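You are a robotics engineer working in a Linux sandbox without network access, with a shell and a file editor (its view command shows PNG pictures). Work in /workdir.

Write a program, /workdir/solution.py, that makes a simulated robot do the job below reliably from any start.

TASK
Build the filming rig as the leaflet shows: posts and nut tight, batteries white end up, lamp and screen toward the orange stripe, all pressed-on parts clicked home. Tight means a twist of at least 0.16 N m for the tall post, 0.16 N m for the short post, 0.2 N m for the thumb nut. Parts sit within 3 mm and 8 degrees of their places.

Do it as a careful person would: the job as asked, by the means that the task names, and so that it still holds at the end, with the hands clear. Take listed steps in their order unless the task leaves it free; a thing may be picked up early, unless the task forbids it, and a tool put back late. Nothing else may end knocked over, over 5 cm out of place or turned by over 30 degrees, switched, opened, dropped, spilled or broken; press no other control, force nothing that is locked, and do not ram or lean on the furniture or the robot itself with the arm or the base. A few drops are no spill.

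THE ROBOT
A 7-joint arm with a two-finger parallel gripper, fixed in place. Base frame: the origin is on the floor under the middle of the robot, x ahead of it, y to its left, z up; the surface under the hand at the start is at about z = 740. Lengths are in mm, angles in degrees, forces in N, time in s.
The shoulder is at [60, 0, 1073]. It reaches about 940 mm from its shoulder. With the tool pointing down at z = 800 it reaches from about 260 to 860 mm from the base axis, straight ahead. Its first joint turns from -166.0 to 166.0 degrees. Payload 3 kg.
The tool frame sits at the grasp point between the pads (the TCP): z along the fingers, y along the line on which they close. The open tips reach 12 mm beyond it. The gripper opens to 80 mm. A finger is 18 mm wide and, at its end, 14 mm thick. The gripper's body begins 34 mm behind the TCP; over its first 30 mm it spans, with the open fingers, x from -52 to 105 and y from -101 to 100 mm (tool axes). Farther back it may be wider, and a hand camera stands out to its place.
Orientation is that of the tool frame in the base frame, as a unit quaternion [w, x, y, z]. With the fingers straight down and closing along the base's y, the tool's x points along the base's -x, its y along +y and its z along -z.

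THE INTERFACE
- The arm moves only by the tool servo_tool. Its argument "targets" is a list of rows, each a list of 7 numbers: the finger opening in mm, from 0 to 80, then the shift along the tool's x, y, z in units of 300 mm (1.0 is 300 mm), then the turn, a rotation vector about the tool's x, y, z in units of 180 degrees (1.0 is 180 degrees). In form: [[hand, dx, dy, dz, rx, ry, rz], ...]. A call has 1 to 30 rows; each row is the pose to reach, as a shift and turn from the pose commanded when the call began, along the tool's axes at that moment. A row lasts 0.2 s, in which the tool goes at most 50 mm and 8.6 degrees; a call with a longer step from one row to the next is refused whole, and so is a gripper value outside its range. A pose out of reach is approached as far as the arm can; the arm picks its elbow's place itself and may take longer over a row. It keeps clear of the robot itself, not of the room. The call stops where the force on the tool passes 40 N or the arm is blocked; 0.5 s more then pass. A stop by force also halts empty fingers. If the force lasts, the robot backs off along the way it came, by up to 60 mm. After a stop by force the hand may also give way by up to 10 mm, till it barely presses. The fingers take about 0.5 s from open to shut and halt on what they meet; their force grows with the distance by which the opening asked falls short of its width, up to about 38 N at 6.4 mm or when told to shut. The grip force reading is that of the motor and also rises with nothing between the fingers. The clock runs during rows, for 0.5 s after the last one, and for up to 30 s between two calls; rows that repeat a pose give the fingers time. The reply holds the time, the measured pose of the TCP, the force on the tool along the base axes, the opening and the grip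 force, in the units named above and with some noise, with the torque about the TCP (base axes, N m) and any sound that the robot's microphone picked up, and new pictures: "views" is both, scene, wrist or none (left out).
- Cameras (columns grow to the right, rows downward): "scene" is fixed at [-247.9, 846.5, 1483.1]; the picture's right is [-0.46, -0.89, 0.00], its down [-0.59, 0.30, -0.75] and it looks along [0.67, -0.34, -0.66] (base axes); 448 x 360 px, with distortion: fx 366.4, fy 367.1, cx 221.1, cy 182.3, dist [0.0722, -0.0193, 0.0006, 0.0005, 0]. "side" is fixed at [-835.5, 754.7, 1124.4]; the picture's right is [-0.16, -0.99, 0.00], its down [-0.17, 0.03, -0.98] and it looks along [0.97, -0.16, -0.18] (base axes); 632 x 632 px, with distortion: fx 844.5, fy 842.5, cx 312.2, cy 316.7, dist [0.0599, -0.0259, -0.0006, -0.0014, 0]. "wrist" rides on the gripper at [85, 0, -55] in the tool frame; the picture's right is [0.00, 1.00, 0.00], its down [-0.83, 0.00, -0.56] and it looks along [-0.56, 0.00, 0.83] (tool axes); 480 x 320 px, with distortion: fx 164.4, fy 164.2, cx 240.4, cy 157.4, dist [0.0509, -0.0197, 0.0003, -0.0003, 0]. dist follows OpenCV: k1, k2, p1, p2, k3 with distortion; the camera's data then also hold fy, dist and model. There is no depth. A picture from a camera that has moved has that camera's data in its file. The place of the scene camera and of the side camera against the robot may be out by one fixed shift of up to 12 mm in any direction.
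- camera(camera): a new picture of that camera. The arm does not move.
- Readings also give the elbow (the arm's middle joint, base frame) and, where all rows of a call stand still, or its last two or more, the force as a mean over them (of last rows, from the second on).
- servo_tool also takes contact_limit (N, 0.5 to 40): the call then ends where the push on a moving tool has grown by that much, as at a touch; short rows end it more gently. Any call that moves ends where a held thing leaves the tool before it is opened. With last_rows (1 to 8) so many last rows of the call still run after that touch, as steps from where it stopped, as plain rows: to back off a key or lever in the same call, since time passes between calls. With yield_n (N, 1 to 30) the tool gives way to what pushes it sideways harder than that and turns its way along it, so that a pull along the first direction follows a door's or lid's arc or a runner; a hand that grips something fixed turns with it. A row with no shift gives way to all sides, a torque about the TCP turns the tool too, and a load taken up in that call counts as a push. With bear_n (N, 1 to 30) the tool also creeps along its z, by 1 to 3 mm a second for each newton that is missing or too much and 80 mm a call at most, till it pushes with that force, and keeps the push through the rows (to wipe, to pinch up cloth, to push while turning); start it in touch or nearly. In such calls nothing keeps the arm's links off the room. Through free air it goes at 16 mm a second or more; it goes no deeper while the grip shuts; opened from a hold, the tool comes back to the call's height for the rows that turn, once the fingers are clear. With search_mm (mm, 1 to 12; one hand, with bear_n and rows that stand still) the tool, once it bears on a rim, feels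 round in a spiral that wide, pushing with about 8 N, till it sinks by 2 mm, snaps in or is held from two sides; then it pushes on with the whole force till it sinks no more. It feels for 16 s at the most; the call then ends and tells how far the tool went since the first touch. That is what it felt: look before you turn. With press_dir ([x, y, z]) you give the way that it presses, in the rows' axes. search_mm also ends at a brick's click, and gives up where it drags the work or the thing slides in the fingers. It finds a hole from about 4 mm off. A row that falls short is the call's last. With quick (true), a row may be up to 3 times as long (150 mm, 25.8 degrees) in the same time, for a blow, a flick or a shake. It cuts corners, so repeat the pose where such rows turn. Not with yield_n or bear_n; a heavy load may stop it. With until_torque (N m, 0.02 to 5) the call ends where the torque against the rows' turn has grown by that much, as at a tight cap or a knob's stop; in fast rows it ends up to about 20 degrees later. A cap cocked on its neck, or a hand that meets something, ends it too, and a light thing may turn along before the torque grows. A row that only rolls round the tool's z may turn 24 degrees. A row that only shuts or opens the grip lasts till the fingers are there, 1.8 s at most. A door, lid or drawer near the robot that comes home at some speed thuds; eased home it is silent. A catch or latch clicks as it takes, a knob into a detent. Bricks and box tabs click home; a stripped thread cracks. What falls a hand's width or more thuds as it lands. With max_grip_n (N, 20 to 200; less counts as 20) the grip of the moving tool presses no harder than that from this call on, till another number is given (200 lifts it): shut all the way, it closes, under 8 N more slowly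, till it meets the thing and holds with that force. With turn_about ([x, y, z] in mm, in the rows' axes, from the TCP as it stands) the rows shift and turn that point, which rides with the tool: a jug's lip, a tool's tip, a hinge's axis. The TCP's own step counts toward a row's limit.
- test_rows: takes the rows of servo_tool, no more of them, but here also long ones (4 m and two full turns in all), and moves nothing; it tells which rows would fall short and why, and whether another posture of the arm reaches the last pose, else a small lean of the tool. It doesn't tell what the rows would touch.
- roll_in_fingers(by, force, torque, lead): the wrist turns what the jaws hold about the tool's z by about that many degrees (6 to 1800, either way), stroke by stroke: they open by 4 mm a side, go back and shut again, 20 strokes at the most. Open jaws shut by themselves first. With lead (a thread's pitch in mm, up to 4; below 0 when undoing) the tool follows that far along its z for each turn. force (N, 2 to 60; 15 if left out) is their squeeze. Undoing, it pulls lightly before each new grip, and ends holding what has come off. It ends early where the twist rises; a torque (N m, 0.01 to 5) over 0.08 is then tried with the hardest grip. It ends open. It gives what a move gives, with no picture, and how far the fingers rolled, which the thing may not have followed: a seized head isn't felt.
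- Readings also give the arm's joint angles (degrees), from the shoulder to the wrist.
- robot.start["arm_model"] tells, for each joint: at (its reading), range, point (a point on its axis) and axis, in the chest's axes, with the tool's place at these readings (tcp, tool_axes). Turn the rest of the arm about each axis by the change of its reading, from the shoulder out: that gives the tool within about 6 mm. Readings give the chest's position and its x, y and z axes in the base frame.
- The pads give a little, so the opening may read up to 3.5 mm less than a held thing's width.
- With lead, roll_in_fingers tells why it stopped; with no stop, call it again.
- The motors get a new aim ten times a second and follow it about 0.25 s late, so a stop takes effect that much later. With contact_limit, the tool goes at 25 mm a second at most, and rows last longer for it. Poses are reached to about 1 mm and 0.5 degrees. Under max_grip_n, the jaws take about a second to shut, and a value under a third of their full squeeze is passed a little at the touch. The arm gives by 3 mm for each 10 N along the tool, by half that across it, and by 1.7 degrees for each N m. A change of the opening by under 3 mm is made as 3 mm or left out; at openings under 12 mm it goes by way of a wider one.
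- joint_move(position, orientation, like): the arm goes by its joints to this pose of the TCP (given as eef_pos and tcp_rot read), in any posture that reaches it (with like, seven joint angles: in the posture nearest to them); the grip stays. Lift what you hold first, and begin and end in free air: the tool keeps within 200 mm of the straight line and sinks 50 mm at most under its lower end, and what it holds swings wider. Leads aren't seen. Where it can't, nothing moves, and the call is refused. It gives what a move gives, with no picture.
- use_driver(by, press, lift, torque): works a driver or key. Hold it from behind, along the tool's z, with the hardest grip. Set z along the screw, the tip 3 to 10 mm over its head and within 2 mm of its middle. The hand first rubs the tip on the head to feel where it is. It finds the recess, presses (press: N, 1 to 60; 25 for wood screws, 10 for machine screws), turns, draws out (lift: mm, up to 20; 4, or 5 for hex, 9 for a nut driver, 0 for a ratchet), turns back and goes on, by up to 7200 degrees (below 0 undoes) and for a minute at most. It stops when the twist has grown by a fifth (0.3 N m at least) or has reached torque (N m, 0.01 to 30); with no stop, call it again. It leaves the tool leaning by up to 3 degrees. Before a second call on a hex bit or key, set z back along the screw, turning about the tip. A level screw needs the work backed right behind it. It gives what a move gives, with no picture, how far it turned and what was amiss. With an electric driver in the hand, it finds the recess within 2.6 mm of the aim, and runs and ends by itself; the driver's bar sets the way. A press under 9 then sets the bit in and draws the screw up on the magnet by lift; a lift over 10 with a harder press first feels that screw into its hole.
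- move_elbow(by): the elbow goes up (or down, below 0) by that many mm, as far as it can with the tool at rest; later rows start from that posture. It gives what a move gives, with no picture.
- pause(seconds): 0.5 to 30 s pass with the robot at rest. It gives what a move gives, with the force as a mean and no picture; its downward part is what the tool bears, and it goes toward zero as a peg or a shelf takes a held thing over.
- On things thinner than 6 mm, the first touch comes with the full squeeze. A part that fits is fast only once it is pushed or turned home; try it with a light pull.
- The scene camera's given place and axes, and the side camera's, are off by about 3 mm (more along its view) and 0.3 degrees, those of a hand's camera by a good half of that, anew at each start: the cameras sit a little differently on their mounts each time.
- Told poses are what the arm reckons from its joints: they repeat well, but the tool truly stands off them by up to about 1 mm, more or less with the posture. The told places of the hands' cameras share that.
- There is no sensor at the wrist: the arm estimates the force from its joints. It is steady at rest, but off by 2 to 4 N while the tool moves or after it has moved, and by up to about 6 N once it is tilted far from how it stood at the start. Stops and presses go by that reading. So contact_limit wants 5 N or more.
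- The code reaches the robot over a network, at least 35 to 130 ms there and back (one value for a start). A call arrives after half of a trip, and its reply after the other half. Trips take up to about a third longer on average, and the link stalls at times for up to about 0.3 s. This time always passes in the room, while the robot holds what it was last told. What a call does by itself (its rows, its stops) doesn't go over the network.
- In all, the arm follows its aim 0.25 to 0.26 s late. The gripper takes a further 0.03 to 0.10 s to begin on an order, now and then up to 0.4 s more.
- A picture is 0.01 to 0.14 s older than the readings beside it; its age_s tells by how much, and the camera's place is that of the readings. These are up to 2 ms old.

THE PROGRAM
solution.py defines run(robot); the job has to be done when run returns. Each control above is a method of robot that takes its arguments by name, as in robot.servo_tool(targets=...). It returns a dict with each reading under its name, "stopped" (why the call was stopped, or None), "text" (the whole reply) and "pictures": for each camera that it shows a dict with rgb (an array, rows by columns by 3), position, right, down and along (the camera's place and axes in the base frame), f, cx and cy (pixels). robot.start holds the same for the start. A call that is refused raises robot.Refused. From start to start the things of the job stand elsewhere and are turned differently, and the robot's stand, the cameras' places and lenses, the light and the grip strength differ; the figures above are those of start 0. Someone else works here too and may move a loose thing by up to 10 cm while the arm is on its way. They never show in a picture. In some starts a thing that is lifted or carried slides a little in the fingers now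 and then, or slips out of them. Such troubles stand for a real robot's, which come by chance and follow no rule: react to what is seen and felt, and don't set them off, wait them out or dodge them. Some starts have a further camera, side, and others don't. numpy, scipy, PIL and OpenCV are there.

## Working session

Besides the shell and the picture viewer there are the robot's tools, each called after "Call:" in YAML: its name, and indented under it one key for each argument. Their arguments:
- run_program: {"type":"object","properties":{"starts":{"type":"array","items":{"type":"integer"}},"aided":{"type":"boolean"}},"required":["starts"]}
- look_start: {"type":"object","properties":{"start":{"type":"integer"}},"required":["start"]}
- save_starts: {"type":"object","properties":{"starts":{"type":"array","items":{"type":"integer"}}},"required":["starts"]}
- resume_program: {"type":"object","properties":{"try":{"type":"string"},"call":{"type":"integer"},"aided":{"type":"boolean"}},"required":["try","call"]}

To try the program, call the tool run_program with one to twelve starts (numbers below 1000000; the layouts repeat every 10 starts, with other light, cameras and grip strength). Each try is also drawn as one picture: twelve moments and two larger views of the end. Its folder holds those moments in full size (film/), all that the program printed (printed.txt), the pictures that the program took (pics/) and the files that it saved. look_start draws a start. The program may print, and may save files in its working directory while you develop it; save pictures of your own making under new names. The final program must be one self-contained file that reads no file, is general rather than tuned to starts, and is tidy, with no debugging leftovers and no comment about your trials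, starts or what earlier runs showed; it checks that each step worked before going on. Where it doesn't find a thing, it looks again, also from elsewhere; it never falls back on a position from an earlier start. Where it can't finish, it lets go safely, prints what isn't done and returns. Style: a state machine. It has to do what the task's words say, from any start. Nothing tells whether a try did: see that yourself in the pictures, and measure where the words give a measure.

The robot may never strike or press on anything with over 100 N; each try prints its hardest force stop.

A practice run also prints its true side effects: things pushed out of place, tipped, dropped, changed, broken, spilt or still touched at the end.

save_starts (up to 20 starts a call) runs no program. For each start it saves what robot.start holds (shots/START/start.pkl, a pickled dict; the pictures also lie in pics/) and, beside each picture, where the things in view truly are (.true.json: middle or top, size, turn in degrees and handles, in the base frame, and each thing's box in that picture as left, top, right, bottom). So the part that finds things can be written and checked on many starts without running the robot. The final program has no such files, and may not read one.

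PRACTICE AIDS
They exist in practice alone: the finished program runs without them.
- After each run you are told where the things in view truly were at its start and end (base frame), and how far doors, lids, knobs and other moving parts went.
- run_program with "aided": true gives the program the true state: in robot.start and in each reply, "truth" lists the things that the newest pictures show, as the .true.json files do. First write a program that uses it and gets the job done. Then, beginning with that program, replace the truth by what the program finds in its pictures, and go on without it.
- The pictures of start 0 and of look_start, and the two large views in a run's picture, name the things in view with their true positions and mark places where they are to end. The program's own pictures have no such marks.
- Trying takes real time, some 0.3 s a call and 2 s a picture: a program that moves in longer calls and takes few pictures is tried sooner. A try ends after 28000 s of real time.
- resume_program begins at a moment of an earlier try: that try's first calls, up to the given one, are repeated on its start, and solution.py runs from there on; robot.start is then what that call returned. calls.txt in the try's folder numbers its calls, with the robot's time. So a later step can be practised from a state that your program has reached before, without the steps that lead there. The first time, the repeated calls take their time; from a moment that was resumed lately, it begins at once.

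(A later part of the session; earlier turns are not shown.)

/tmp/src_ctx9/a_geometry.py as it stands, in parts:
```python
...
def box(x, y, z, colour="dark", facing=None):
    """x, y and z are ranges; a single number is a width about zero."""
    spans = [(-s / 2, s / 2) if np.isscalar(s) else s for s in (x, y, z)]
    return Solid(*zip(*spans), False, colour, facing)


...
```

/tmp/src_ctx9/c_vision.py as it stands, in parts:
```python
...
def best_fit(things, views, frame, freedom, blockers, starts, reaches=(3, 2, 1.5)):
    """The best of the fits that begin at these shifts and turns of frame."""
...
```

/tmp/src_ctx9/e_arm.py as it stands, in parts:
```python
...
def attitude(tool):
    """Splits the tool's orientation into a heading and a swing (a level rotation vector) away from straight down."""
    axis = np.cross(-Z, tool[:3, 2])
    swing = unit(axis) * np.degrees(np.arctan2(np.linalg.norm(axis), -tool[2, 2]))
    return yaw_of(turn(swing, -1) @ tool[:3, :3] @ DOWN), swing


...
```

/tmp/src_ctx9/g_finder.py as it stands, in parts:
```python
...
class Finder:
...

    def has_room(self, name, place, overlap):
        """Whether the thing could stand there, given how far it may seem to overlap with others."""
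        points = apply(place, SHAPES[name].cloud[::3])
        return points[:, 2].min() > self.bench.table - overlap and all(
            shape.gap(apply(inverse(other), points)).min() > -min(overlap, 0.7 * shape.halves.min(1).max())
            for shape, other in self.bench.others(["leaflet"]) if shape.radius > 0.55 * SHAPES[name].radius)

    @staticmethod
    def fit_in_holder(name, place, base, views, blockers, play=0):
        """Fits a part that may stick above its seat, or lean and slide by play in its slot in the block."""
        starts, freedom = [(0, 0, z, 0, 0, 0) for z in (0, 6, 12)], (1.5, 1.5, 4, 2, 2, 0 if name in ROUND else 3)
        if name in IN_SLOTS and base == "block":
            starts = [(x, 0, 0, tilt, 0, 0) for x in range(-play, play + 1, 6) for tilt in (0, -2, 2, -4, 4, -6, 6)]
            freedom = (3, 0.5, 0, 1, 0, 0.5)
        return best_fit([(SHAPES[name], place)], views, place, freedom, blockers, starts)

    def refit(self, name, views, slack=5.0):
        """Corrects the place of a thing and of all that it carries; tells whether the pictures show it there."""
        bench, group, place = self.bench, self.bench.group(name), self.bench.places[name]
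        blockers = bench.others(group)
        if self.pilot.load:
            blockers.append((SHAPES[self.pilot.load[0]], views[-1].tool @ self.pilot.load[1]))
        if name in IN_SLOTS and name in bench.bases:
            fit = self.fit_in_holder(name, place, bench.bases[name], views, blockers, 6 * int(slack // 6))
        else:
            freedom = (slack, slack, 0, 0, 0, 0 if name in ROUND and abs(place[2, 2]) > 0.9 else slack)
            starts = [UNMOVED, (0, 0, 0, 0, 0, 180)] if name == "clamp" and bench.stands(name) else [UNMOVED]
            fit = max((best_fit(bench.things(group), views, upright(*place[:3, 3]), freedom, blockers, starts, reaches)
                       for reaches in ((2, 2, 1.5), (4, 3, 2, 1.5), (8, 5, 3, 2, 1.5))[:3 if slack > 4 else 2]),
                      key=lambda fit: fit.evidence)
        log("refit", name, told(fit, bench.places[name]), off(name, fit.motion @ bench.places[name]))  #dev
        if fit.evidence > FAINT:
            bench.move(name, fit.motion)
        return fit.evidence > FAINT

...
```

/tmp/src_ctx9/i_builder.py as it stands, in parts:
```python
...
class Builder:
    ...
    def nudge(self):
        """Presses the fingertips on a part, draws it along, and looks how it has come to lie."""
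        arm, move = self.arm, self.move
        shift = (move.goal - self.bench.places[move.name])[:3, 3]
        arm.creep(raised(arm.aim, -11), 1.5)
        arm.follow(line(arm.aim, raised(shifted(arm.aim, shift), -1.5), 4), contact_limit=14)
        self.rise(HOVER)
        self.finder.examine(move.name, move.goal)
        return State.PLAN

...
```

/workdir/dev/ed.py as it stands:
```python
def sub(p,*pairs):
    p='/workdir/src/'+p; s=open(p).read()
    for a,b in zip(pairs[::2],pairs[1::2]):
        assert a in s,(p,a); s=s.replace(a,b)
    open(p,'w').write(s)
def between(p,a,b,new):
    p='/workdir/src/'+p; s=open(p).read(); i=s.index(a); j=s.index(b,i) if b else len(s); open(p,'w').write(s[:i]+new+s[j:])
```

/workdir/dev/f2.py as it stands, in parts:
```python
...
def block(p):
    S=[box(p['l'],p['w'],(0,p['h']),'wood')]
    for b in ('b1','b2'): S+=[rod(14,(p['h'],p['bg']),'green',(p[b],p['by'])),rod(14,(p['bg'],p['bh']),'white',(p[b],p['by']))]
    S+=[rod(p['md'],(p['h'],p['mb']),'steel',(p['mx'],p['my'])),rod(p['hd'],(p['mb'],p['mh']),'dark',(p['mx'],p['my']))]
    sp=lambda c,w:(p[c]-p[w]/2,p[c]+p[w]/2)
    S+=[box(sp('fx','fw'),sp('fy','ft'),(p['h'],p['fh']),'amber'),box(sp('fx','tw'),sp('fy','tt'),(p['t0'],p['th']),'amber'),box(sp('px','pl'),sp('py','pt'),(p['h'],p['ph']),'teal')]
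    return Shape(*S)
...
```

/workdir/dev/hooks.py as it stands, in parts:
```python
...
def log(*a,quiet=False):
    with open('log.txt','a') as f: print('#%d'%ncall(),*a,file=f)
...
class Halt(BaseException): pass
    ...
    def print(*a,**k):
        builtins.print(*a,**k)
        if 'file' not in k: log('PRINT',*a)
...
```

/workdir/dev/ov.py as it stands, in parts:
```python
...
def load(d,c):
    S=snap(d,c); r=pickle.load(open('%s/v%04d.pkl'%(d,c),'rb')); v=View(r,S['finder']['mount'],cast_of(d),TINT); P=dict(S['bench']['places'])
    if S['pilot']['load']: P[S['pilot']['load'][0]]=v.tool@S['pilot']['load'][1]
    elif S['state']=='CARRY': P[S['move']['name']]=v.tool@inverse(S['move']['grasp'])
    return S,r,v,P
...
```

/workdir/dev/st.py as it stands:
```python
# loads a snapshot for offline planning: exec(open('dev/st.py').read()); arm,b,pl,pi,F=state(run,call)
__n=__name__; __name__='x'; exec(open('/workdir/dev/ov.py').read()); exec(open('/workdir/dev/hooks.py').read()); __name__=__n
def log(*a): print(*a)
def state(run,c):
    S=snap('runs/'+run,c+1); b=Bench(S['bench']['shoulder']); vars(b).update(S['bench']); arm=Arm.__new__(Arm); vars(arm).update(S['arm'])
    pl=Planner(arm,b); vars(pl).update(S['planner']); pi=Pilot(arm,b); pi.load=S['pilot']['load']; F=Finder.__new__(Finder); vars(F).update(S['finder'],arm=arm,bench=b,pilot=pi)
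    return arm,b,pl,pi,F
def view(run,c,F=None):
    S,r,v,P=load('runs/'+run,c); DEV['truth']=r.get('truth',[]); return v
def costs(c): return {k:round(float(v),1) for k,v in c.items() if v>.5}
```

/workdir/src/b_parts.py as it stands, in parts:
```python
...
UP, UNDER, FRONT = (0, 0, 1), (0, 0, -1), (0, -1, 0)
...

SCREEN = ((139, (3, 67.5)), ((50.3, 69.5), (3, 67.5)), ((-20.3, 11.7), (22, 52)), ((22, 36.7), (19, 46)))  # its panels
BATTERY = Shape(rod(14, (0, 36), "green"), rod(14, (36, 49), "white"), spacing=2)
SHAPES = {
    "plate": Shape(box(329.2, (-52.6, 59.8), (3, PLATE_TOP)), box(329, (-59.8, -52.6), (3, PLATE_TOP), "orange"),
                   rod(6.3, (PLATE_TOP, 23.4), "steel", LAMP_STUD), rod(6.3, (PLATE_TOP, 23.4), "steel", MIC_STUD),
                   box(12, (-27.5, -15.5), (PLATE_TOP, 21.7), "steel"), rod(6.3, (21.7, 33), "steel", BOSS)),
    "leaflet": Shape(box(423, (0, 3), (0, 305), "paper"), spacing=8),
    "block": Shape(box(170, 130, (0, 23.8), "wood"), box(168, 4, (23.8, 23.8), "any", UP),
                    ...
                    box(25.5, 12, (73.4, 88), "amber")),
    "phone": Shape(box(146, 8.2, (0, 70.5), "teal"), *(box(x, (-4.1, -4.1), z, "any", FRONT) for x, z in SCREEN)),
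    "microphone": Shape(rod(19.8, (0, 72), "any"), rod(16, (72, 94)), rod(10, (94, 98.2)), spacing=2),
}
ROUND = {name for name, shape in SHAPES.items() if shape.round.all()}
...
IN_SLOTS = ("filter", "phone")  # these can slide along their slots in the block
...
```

View /workdir/pics/a.png

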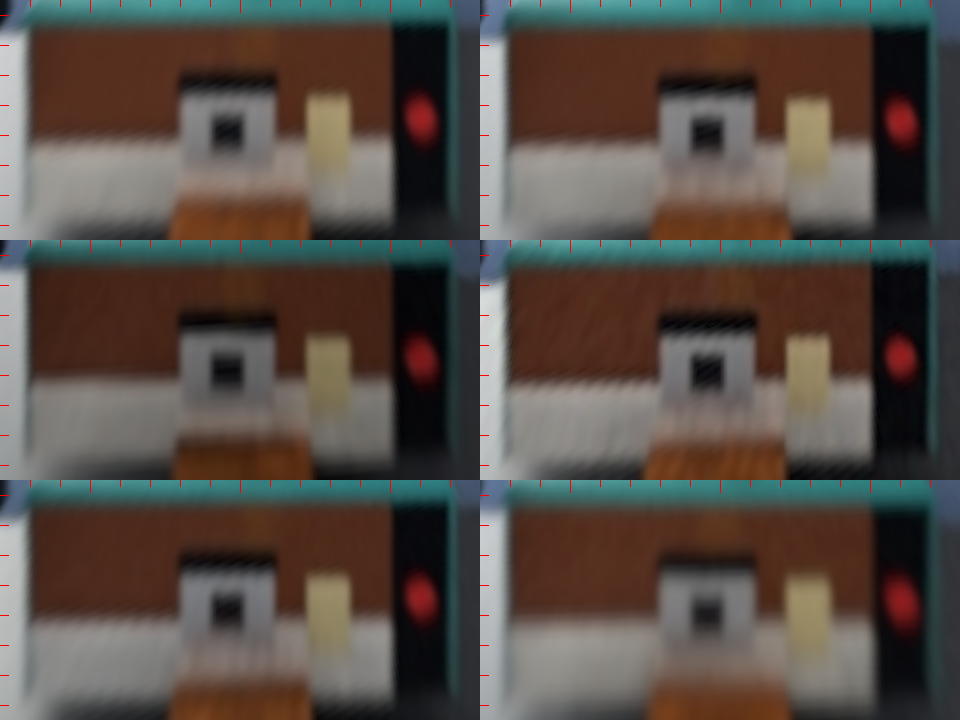

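```bash
cd /workdir; export OMP_NUM_THREADS=1 OPENBLAS_NUM_THREADS=1; python3 - <<'E'
exec(open('dev/ed.py').read())
sub('b_parts.py','''SCREEN = ((139, (3, 67.5)), ((50.3, 69.5), (3, 67.5)), ((-20.3, 11.7), (22, 52)), ((22, 36.7), (19, 46)))  # its panels
''','''SCREEN = [box(x, (-4.1, -4.1), z, colour, FRONT) for x, z, colour in (  # the panels of the picture that it shows
    (139, (3, 67.5), "any"), ((50.3, 69.5), (3, 67.5), "any"), ((-20.3, 11.7), (22, 52), "any"),
    ((22, 36.7), (19, 46), "any"), ((-69.5, -20.3), (3, 29), "paper"))]
''','''*(box(x, (-4.1, -4.1), z, "any", FRONT) for x, z in SCREEN)),''','''*SCREEN),''')
between('g_finder.py','    @staticmethod\n    def fit_in_holder','    def refit','''    @staticmethod
    def fit_in_holder(name, place, base, views, blockers, play=0):
        """Fits a part that may stick above its seat, or lean, wedge and slide by play in its slot in the block."""
        if name not in IN_SLOTS or base != "block":
            return best_fit([(SHAPES[name], place)], views, place, (1.5, 1.5, 4, 2, 2, 0 if name in ROUND else 3),
                            blockers, [(0, 0, z, 0, 0, 0) for z in (0, 6, 12)])
        slides = range(-play, play + 1, 6)
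        fits = [best_fit([(SHAPES[name], place)], views, place, freedom, blockers,
                         [(x, 0, z, tilt, 0, 0) for x in slides for tilt in tilts])
                for z, tilts, freedom in ((0, (0, -2, 2, -4, 4, -6, 6), (3, 0.5, 0, 1, 0, 0.5)),
                                          (13, (-26, -18, 18, 26), (3, 2, 2, 4, 2, 1)))[:2 if play > 20 else 1]]
        return max(fits, key=lambda fit: fit.evidence)

''')
E
timeout 570 python3 dev/lies.py 047_start134 047_start131 047_start132 047_start133 047_start138 name=phone
```

```text
SEEK time 74.3
 true : pho40 pho41 pho46 pho50 pho51
 false: 
 wrong: pho15(047_138#517 e42 t76/77)
EXAMINE time 20.4
 true : pho27 pho30 pho32 pho34 pho36 pho39 pho40 pho42 pho43 pho48 pho49 pho49 pho62
 false: 
 wrong: pho19(047_138#533 e13 t76/76) pho20(047_138#543 e13 t76/76) pho20(047_138#553 e13 t76/76)
```

```bash
cd /workdir; export OMP_NUM_THREADS=1 OPENBLAS_NUM_THREADS=1; timeout 570 python3 dev/lies.py 047_start137 name=phone c=443 c=571 c=697 c=973 c=1119 c=1067 -v | sed 's/(.*r[0-9]*).*=>/=>/' | cut -c1-250; grep -n "lie phone" runs/047_start137/log.txt | head -3 | sed 's/(.*r[0-9]*).*=>/=>/' | cut -c1-150
```

```text
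SEEK time 43.0
 true : pho18 pho30 pho31 pho31 pho51
 false: 
 wrong: 
EXAMINE time 33.1
 true : pho23
 false: 
 wrong: 
047_137 443 lie phone 2821 => 0.31 up(0.00 0.41 0.91) at(793 -200 792) block ERR(-0.3 0.9 0.3 y0.2 t26/24)
047_137 571 lie phone 2728 => 0.30 up(-0.00 0.40 0.92) at(793 -201 792) block ERR(0.2 0.2 0.2 y0.2 t26/23)
047_137 697 lie phone 2658 => 0.32 up(0.01 0.41 0.91) at(794 -201 792) block ERR(0.7 -0.2 0.3 y0.2 t26/24)
047_137 973 lie phone 1936 => 0.52 up(-0.02 0.42 0.91) at(795 -201 792) block ERR(1.5 -0.4 -0.4 y0.0 t26/25)
047_137 1067 lie phone 2821 => 0.19 up(0.02 0.42 0.91) at(793 -201 793) block ERR(0.4 0.3 1.5 y-0.1 t26/25)
047_137 1119 lie phone 664 => 0.23 up(0.03 0.42 0.90) at(794 -201 790) block ERR(1.1 0.5 -1.7 y0.9 t26/25)
143:#443 lie phone 2820 => 0.15 up(-0.03 0.45 -0.89) at(791 -202 801)  ERR(-1.9 -1.0 8.5 y-8.6 t26/153)
144:#451 lie phone 664 => 0.10 up(0.00 0.00 1.00) at(776 -195 800)  ERR(-17.3 5.8 8.0 y-0.1 t26/0)
145:#459 lie phone 2821 => 0.03 up(0.00 -0.00 1.00) at(731 -163 800)  ERR(-61.7 38.4 8.0 y1.6 t26/0)
```

```bash
cd /workdir; grep -E "^ *(49[6-9]|50[0-4]) " runs/047_start135/calls.txt | cut -c1-260; echo; grep -E "^ *(60[3-9]|61[0-2]) " runs/046_start120/calls.txt | cut -c1-260; head -3 runs/047_start135/calls.txt | cut -c1-200; cat > dev/tp6.py <<'E'
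exec(open('/workdir/dev/st.py').read())
for run,c in (('047_start135',495),('046_start120',602),('046_start128',551),('046_start128',585),('046_start128',621)):
    fs=sorted(glob.glob('runs/'+run+'/s*_NUDGE.pkl')); f=[f for f in fs if int(os.path.basename(f)[1:5])>c][0]; S=pickle.load(open(f,'rb')); m=S['move']; P=S['bench']['places'][m['name']]
    print(run,f[-14:],'shift',(m['goal']-P)[:3,3].round(),'lean',attitude(P@m['grasp'])[1].round(),'tcp',(P@m['grasp'])[:3,3].round(),'grasp in part',m['grasp'][:3,3].round())
E
python3 dev/tp6.py
```

```text
496 1392.2 s servo_tool
497 1392.3 s camera
498 1393.4 s servo_tool
499 1394.4 s servo_tool
500 1395.3 s servo_tool
501 1396.3 s servo_tool
502 1398.3 s servo_tool
503 1400.6 s servo_tool
504 1402.3 s servo_tool

603 1693.5 s servo_tool
604 1693.6 s camera
605 1694.8 s servo_tool
606 1695.8 s servo_tool
607 1696.8 s servo_tool
608 1697.8 s servo_tool
609 1700.1 s servo_tool
610 1702.0 s servo_tool
611 1703.5 s servo_tool
612 1707.3 s servo_tool
1 0.3 s camera
2 2.8 s servo_tool
3 5.5 s servo_tool
047_start135 0502_NUDGE.pkl shift [15. 26. -0.] lean [ 12. -16.   0.] tcp [744. 487. 768.] grasp in part [  1. -23.  39.]
046_start120 0609_NUDGE.pkl shift [-11. -60.   0.] lean [ 0.  0. -0.] tcp [372. 589. 767.] grasp in part [-0. 18. 38.]
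046_start128 0557_NUDGE.pkl shift [-15. -88.   0.] lean [ 0.  0. -0.] tcp [577. 559. 783.] grasp in part [ 0. 18. 40.]
046_start128 0593_NUDGE.pkl shift [-15. -88.   0.] lean [-0. -0.  0.] tcp [576. 553. 778.] grasp in part [ 0. 18. 38.]
046_start128 0629_NUDGE.pkl shift [-15. -88.   0.] lean [-0. -0.  0.] tcp [571. 547. 778.] grasp in part [  0. -18.  37.]
```

```bash
cd /workdir; python3 - <<'E'
exec(open('dev/ed.py').read())
sub('i_builder.py','4), contact_limit=14)','4), contact_limit=25)')
import re,glob,collections,numpy as np
D=collections.defaultdict(list)
for f in glob.glob('runs/04[0-7]_*/log.txt'):
    for l in open(f):
        m=re.match(r'#\d+ CHECK ([a-z ]+?) s([\d.]+) n\d+ c([\d.]+) d\((\S+) (\S+) (\S+)\|.*ERR\((\S+) (\S+) ([-\d.]+)',l)
        if m: D[m[1]].append([float(m[2])*float(m[3]),*map(float,m.groups()[3:])])
for n,a in D.items():
    a=np.array(a); print('%-14s n%d ev min %.2f p10 %.2f | dx %.1f..%.1f dz %.1f..%.1f (mean %.1f)'%(n,len(a),a[:,0].min(),np.percentile(a[:,0],10),a[:,1].min(),a[:,1].max(),a[:,3].min(),a[:,3].max(),a[:,3].mean()))
print(np.sort(np.array(D['phone'])[:,1])); print(np.sort(np.array(D['microphone'])[:,3]))
E
cat dev/mk.py; grep -v '#dev$' -h src/*.py | awk 'length>120{print length": "$0}' | cut -c1-175
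```

```text
tall post      n48 ev min 0.42 p10 0.45 | dx -1.3..0.1 dz -2.6..0.8 (mean -0.4)
short post     n48 ev min 0.39 p10 0.44 | dx -0.3..0.1 dz -1.5..0.7 (mean -0.4)
cradle         n48 ev min 0.46 p10 0.50 | dx -0.4..0.2 dz -1.1..-0.1 (mean -0.6)
nut            n47 ev min 0.15 p10 0.35 | dx -0.6..0.7 dz -3.7..0.1 (mean -1.8)
lamp           n38 ev min 0.45 p10 0.53 | dx -0.1..0.3 dz 0.5..1.7 (mean 1.0)
holder         n38 ev min 0.29 p10 0.80 | dx -0.3..0.2 dz 0.5..1.5 (mean 1.0)
left battery   n38 ev min 0.32 p10 0.46 | dx -1.0..0.5 dz -0.3..1.1 (mean 0.6)
right battery  n34 ev min 0.29 p10 0.47 | dx -0.7..0.7 dz -0.2..1.2 (mean 0.5)
filter         n31 ev min 0.44 p10 0.47 | dx -1.7..0.6 dz -1.3..0.6 (mean -0.4)
cover          n29 ev min 0.52 p10 0.54 | dx -1.0..0.4 dz -0.7..1.4 (mean 0.3)
phone          n28 ev min 0.51 p10 0.52 | dx -3.7..2.2 dz -2.8..-0.4 (mean -1.9)
microphone     n24 ev min 0.26 p10 0.30 | dx -0.6..0.5 dz 0.1..3.6 (mean 1.4)
windscreen     n24 ev min 0.30 p10 0.34 | dx -0.5..0.2 dz 0.0..0.5 (mean 0.2)
clamp          n24 ev min 0.54 p10 0.61 | dx -0.4..0.4 dz -1.3..0.5 (mean -0.6)
[-3.7 -3.2 -2.2 -1.3 -1.2 -0.9 -0.6 -0.5 -0.4 -0.3 -0.3 -0.2 -0.2 -0.2
 -0.   0.   0.1  0.1  0.2  0.3  0.3  0.4  0.5  0.6  0.6  0.6  1.2  2.2]
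[0.1 0.5 0.6 0.7 0.8 0.9 0.9 0.9 1.  1.  1.1 1.1 1.1 1.2 1.3 1.3 1.4 1.5
 1.5 1.7 2.3 3.1 3.4 3.6]
# python3 dev/mk.py dev [resume.pkl|-] [until]   |   python3 dev/mk.py final
import sys,glob,os
src=''.join(open(f).read() for f in sorted(glob.glob('/workdir/src/[a-z]_*.py')))
if sys.argv[1]=='final':
    out='\n'.join(l for l in src.split('\n') if not l.rstrip().endswith('#dev'))
else:
    resume=sys.argv[2] if len(sys.argv)>2 and sys.argv[2]!='-' else None
    out=src+'\n\n'+open('/workdir/dev/hooks.py').read()+'\ndef run(robot): dev_run(robot,%r,%r,%r)\n'%(resume and os.path.abspath(resume),sys.argv[3] if len(sys.argv)>3 else None,sys.argv[4] if len(sys.argv)>4 else None)
open('/workdir/solution.py','w').write(out); compile(out,'solution.py','exec')
125:         return np.concatenate([self.middles + self.halves * scale * signs for signs in itertools.product((1, -1), repeat=3)])
122:     "clamp": Step("cradle", (0, 27.1, 76.3), "snap", 11, 3, (Grip((0, 0, 17), 27.8, "y"), Grip((0, 3.5, 21), 35.7, "x"))),
121:                for side in (1, -1) for width, inner, outer, height in ((22, -2, 16, (-10, 14)), (24, 3, 26, (-36, -10)))]
122:         bent = np.c_[x * scale + 2 * p1 * x * y + p2 * (r + 2 * x * x), y * scale + p1 * (r + 2 * y * y) + 2 * p2 * x * y]
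124:             ends = [self.pixels(apply(inverse(self.camera) @ place, (points + side * tangents)[clear])) for side in (-4, 4)]
126:         edges = self.ridges[slants(ends - starts), *np.rint(starts).astype(int).T[::-1]] * self.novelty(starts, ends - starts)
124:         return edges.reshape(len(spots), -1).mean(1), np.mean([fit.reshape(len(spots), -1).mean(1) for fit in fits], axis=0)
121:         offsets = steps[best + 1] + 0.25 * np.clip((before - after) / np.minimum(before - 2 * top + after, -1e-9), -1, 1)
129:         fit = fit_things([(shape, motion @ place) for shape, place in things], views, motion @ frame, freedom, blockers, reaches)
123:         for view, (k, (shape, place, others)) in itertools.product(views, enumerate(each_with_others(standing, blockers))):
127:     edges, colours = np.mean([[view.likeness(shape, lie, spots) for lie in lies] for view in views], axis=0).transpose(1, 0, 2)
122:         turning = abs(change[1] + change[3]) + np.linalg.norm(change[4:]) + abs(change[1]) * np.linalg.norm(last[4:]) / 57
125:         self.cells = (np.indices((2 * self.SPAN, 2 * self.SPAN, 1)).reshape(3, -1).T - (self.SPAN, self.SPAN, 0)) * self.CELL
131:         shares = [shape.hits(apply(inverse(place), sky), rays @ place[:3, :3]).min(1) for shape, place in self.others(["leaflet"])]
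125:         return [(base, self.places[base] @ home) for base, home in homes.items() if base in self.places and home is not None]
122:         gaps["wrist"] = min(self.bench.gaps(WRIST, [pose(self.arm.wrist(tool)) for tool in tools]).values()) + self.MARGIN
128:                     and not any(shape.hides(*np.split(apply(inverse(place), [eye, target]), 2))[0] for shape, place in blockers)
121:         tools = [tool_at((*(self.arm.shoulder + direction(self.bearing + side) * radius)[:2], self.bench.table + height),
126:         close = self.look_from([self.arm.within_reach(tool) for tool in round_plate if self.pilot.clearance([tool], 80) > 20])
133:             places = (place for place in places if self.has_room(name, place, 8) and (not tipping or bench.touches(name, place, 10)))
123:         if fit.seen > 35 and fit.support > max(0.33, unmoved.support + 0.17) and distance(fit.motion @ place, place) > 1.5:
121:         return self.transfers(Kind.MOUNT, name, [seat, seat @ upright(yaw=180)] if name in REVERSIBLE else [seat], LEANS)
121:         ring = np.array([direction(angle) * (size + 12) * share for angle in range(0, 360, 30) for share in (0, 0.5, 1)])
134:         return min(shape.gap(apply(inverse(place), spot + np.outer((10, 60), Z))).min() for shape, place in self.bench.others([name]))
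123:         goals = (upright(*spot, yaw_of(place) + self.arm.bearing(spot) - self.arm.bearing(place[:3, 3])) for spot in spots)
128:         return self.transfers(Kind.PARK, name, [*itertools.islice((g for g in goals if distance(g, place) > 50), 2)], FAR_LEANS)
140:                     options.append((grip, grasp, landing, costs + Counter(turns=35 * turns_left(name, rest), tilt=tilt / 3, strain=strain)))
122:                              for grip, grasp, landing, costs in sample(list(alike), 200)), key=lambda o: o[3].total())[:5]
128:         spots = sorted(spots, key=lambda spot: max(self.arm.radius(spot) - 580, 0) / 3 - min(self.room_at(spot, name), 140))[:3]
124:             grasp = inverse(place) @ shifted(tool, top + 5 * Z - corners[corners[:, 2] < corners[:, 2].min() + 0.1].mean(0))
123:                 handle, heading = apply(inverse(place), tool[:3, 3]), direction(self.arm.bearing(tool[:3, 3]) + 180 + side)
135:             for grasp in (tool_at(grip.point, heading, lean) for heading, lean in ((90, 0), (90, 15), (90, 30), (270, 0), (270, -20))):
123:                            + self.crowding(self.bench.hand_gaps([at @ grasp for at in way], grip.opening, ["block"]), 2.5))
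126:             blocker = next((name for name, cost in move.costs.items() if cost >= BLOCKED and name in self.bench.places), None)
130:         runs = [[heading for heading, _ in run] for clear, run in itertools.groupby(zip(headings, free), lambda p: p[1]) if clear]
127:         stopped = arm.follow([raised(arm.aim, lift), *line(raised(arm.aim, lift), raised(move.goal @ move.grasp, lift), 6, 2)])
125:         self.planner.drawn[move.name] = self.planner.drawn[move.name] @ inverse(place) @ bench.places.get(move.name, reached)
124:         return self.beside(move.goal, 0, -step.shy, step.entry + SAG) if move.kind is Kind.MOUNT else raised(move.goal, SAG)
```

```bash
cd /workdir; for f in $(grep -lE "CHECK phone.*d\(-?[2-9]\.|CHECK phone.*d\(-?1\.[2-9]" runs/04[0-7]_*/log.txt); do echo "-- $f"; c=$(grep -nE "CHECK phone.*d\(-?([2-9]\.|1\.[2-9])" $f | head -1 | cut -d: -f1); sed -n "$((c-9)),$((c))p" $f | grep -E "phone|lowered|gripped" | cut -c1-190; done
```

```text
-- runs/040_start78/log.txt
#483 MOVE MOUNT phone (-37, 0, 59) lean 0 {'lamp': 3}
#485 refit phone s0.89 n72 c1.00 d(0.5 -0.4 0.0|-0.2 0.2 -0.3) ERR(-0.9 0.0 0.7 y-0.3)
#491 gripped 8.1 [ 0.4 -0.2  0.1] [ 1.  1. -2.]
#494 held phone s0.96 n46 c0.99 d(-0.2 0.0 -0.0|-0.0 -0.0 0.1) s0 0.96 c0 0.99 w8.1 ERR(-0.2 0.9 -0.0 y-0.0) ERR(-0.5 1.0 -0.0 y-0.1)
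#501 lowered [-0.4 -0.6  0.5] [ 0. -1. -2.]
#508 CHECK phone s0.60 n514 c1.00 d(1.2 0.2 -2.1|0.0 0.0 0.0) ERR(0.4 1.0 -1.2 y-0.0)
-- runs/042_start84/log.txt
#513 refit phone s0.92 n72 c0.87 d(0.4 -0.5 0.0|-0.1 0.1 -0.1) ERR(-0.1 -0.9 1.0 y-0.6)
#519 gripped 8.1 [ 0.1 -0.1 -0.3] [-2.  0.  2.]
#522 held phone s0.88 n39 c0.90 d(0.2 0.9 11.1|0.0 0.1 0.1) s0 0.41 c0 0.75 w7.8 ERR(1.1 -0.6 12.7 y-0.2) ERR(0.7 -1.5 1.7 y-0.3)
#522 SLID phone ERR(0.7 -1.5 1.7 y-0.3)
#529 lowered [0.1 0.3 1.6] [-1.  0.  2.]
#536 CHECK phone s0.58 n498 c0.92 d(-3.2 0.5 -2.8|0.0 0.0 -0.2) ERR(-1.7 2.1 -1.6 y0.3)
-- runs/042_start85/log.txt
#462 refit phone s0.60 n367 c1.00 d(0.6 0.5 -0.0|0.4 -0.3 -0.2) ERR(-1.3 0.5 -0.2 y0.1)
#464 refit phone s0.95 n74 c0.97 d(0.7 -0.5 0.0|-0.1 0.1 -0.0) ERR(-0.7 0.1 -0.2 y0.2)
#467 gripped 8.2 [ 0.4 -0.2  0.4] [1. 0. 1.]
#470 held phone s0.93 n44 c0.73 d(-0.1 0.4 -0.3|0.0 0.1 0.1) s0 0.94 c0 0.72 w8.2 ERR(-0.1 -0.8 -0.5 y0.4) ERR(-0.5 -1.2 -0.1 y0.3)
#478 lowered [ 0.1 -0.3  1. ] [ 2. -1. -0.]
#485 CHECK phone s0.60 n501 c0.87 d(-1.3 -0.7 -0.8|0.0 0.0 -0.7) ERR(-0.4 0.7 -0.8 y-0.3)
-- runs/047_start131/log.txt
#678 MOVE MOUNT phone (37, 0, 59) lean 0 {'roll': 2}
#681 refit phone s0.73 n117 c1.00 d(-0.4 -1.3 -0.0|0.0 0.0 0.3) ERR(-0.7 -1.4 0.7 y0.3)
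#681 refit phone s0.73 n117 c1.00 d(-0.0 -0.0 -0.0|0.0 0.0 0.0) ERR(-0.7 -1.4 0.7 y0.3)
#687 gripped 8.1 [-0.1  0.1 -0.9] [-0.  1.  0.]
#690 held phone s0.73 n70 c0.51 d(0.7 0.9 0.7|0.0 0.0 -0.1) s0 0.72 c0 0.51 w8.1 ERR(-1.1 1.4 -0.4 y-0.4) ERR(-1.4 0.3 -1.1 y-0.4)
#699 lowered [-0.1 -0.1  0.6] [-0.  2. -1.]
#706 CHECK phone s0.61 n710 c0.91 d(2.2 -0.8 -1.2|0.0 0.0 -0.2) ERR(-0.8 0.2 -0.3 y-0.1)
-- runs/047_start134/log.txt
#595 MOVE MOUNT phone (58, 0, 59) lean 45 {'grip': 7, 'lean': 15, 'roll': 2, 'holder': 4, 'reach': 4}
#598 refit phone s0.79 n62 c1.00 d(-1.3 1.0 0.0|-0.0 0.0 1.9) ERR(-1.3 0.0 1.0 y-89.6 t90/90)
#598 refit phone s0.80 n62 c1.00 d(-0.0 0.0 0.0|-0.0 0.0 0.0) ERR(-1.3 0.0 1.0 y-89.6 t90/90)
#601 gripped 8.2 [-0.2  0.2  0.1] [ 1. -2. -1.]
#604 held phone s0.36 n42 c0.67 d(1.4 0.0 0.1|0.0 0.0 -0.0) s0 0.30 c0 0.67 w8.2 ERR(0.1 -0.4 1.8 y0.1 t180/0) ERR(0.8 -1.0 0.7 y0.1 t180/0)
#613 lowered [-0.4  0.3  1.2] [ 0. -3.  3.]
#620 CHECK phone s0.56 n721 c0.95 d(-1.2 0.7 -2.6|0.0 -0.0 0.5) ERR(0.3 -0.3 -1.1 y0.1 t180/0)
```

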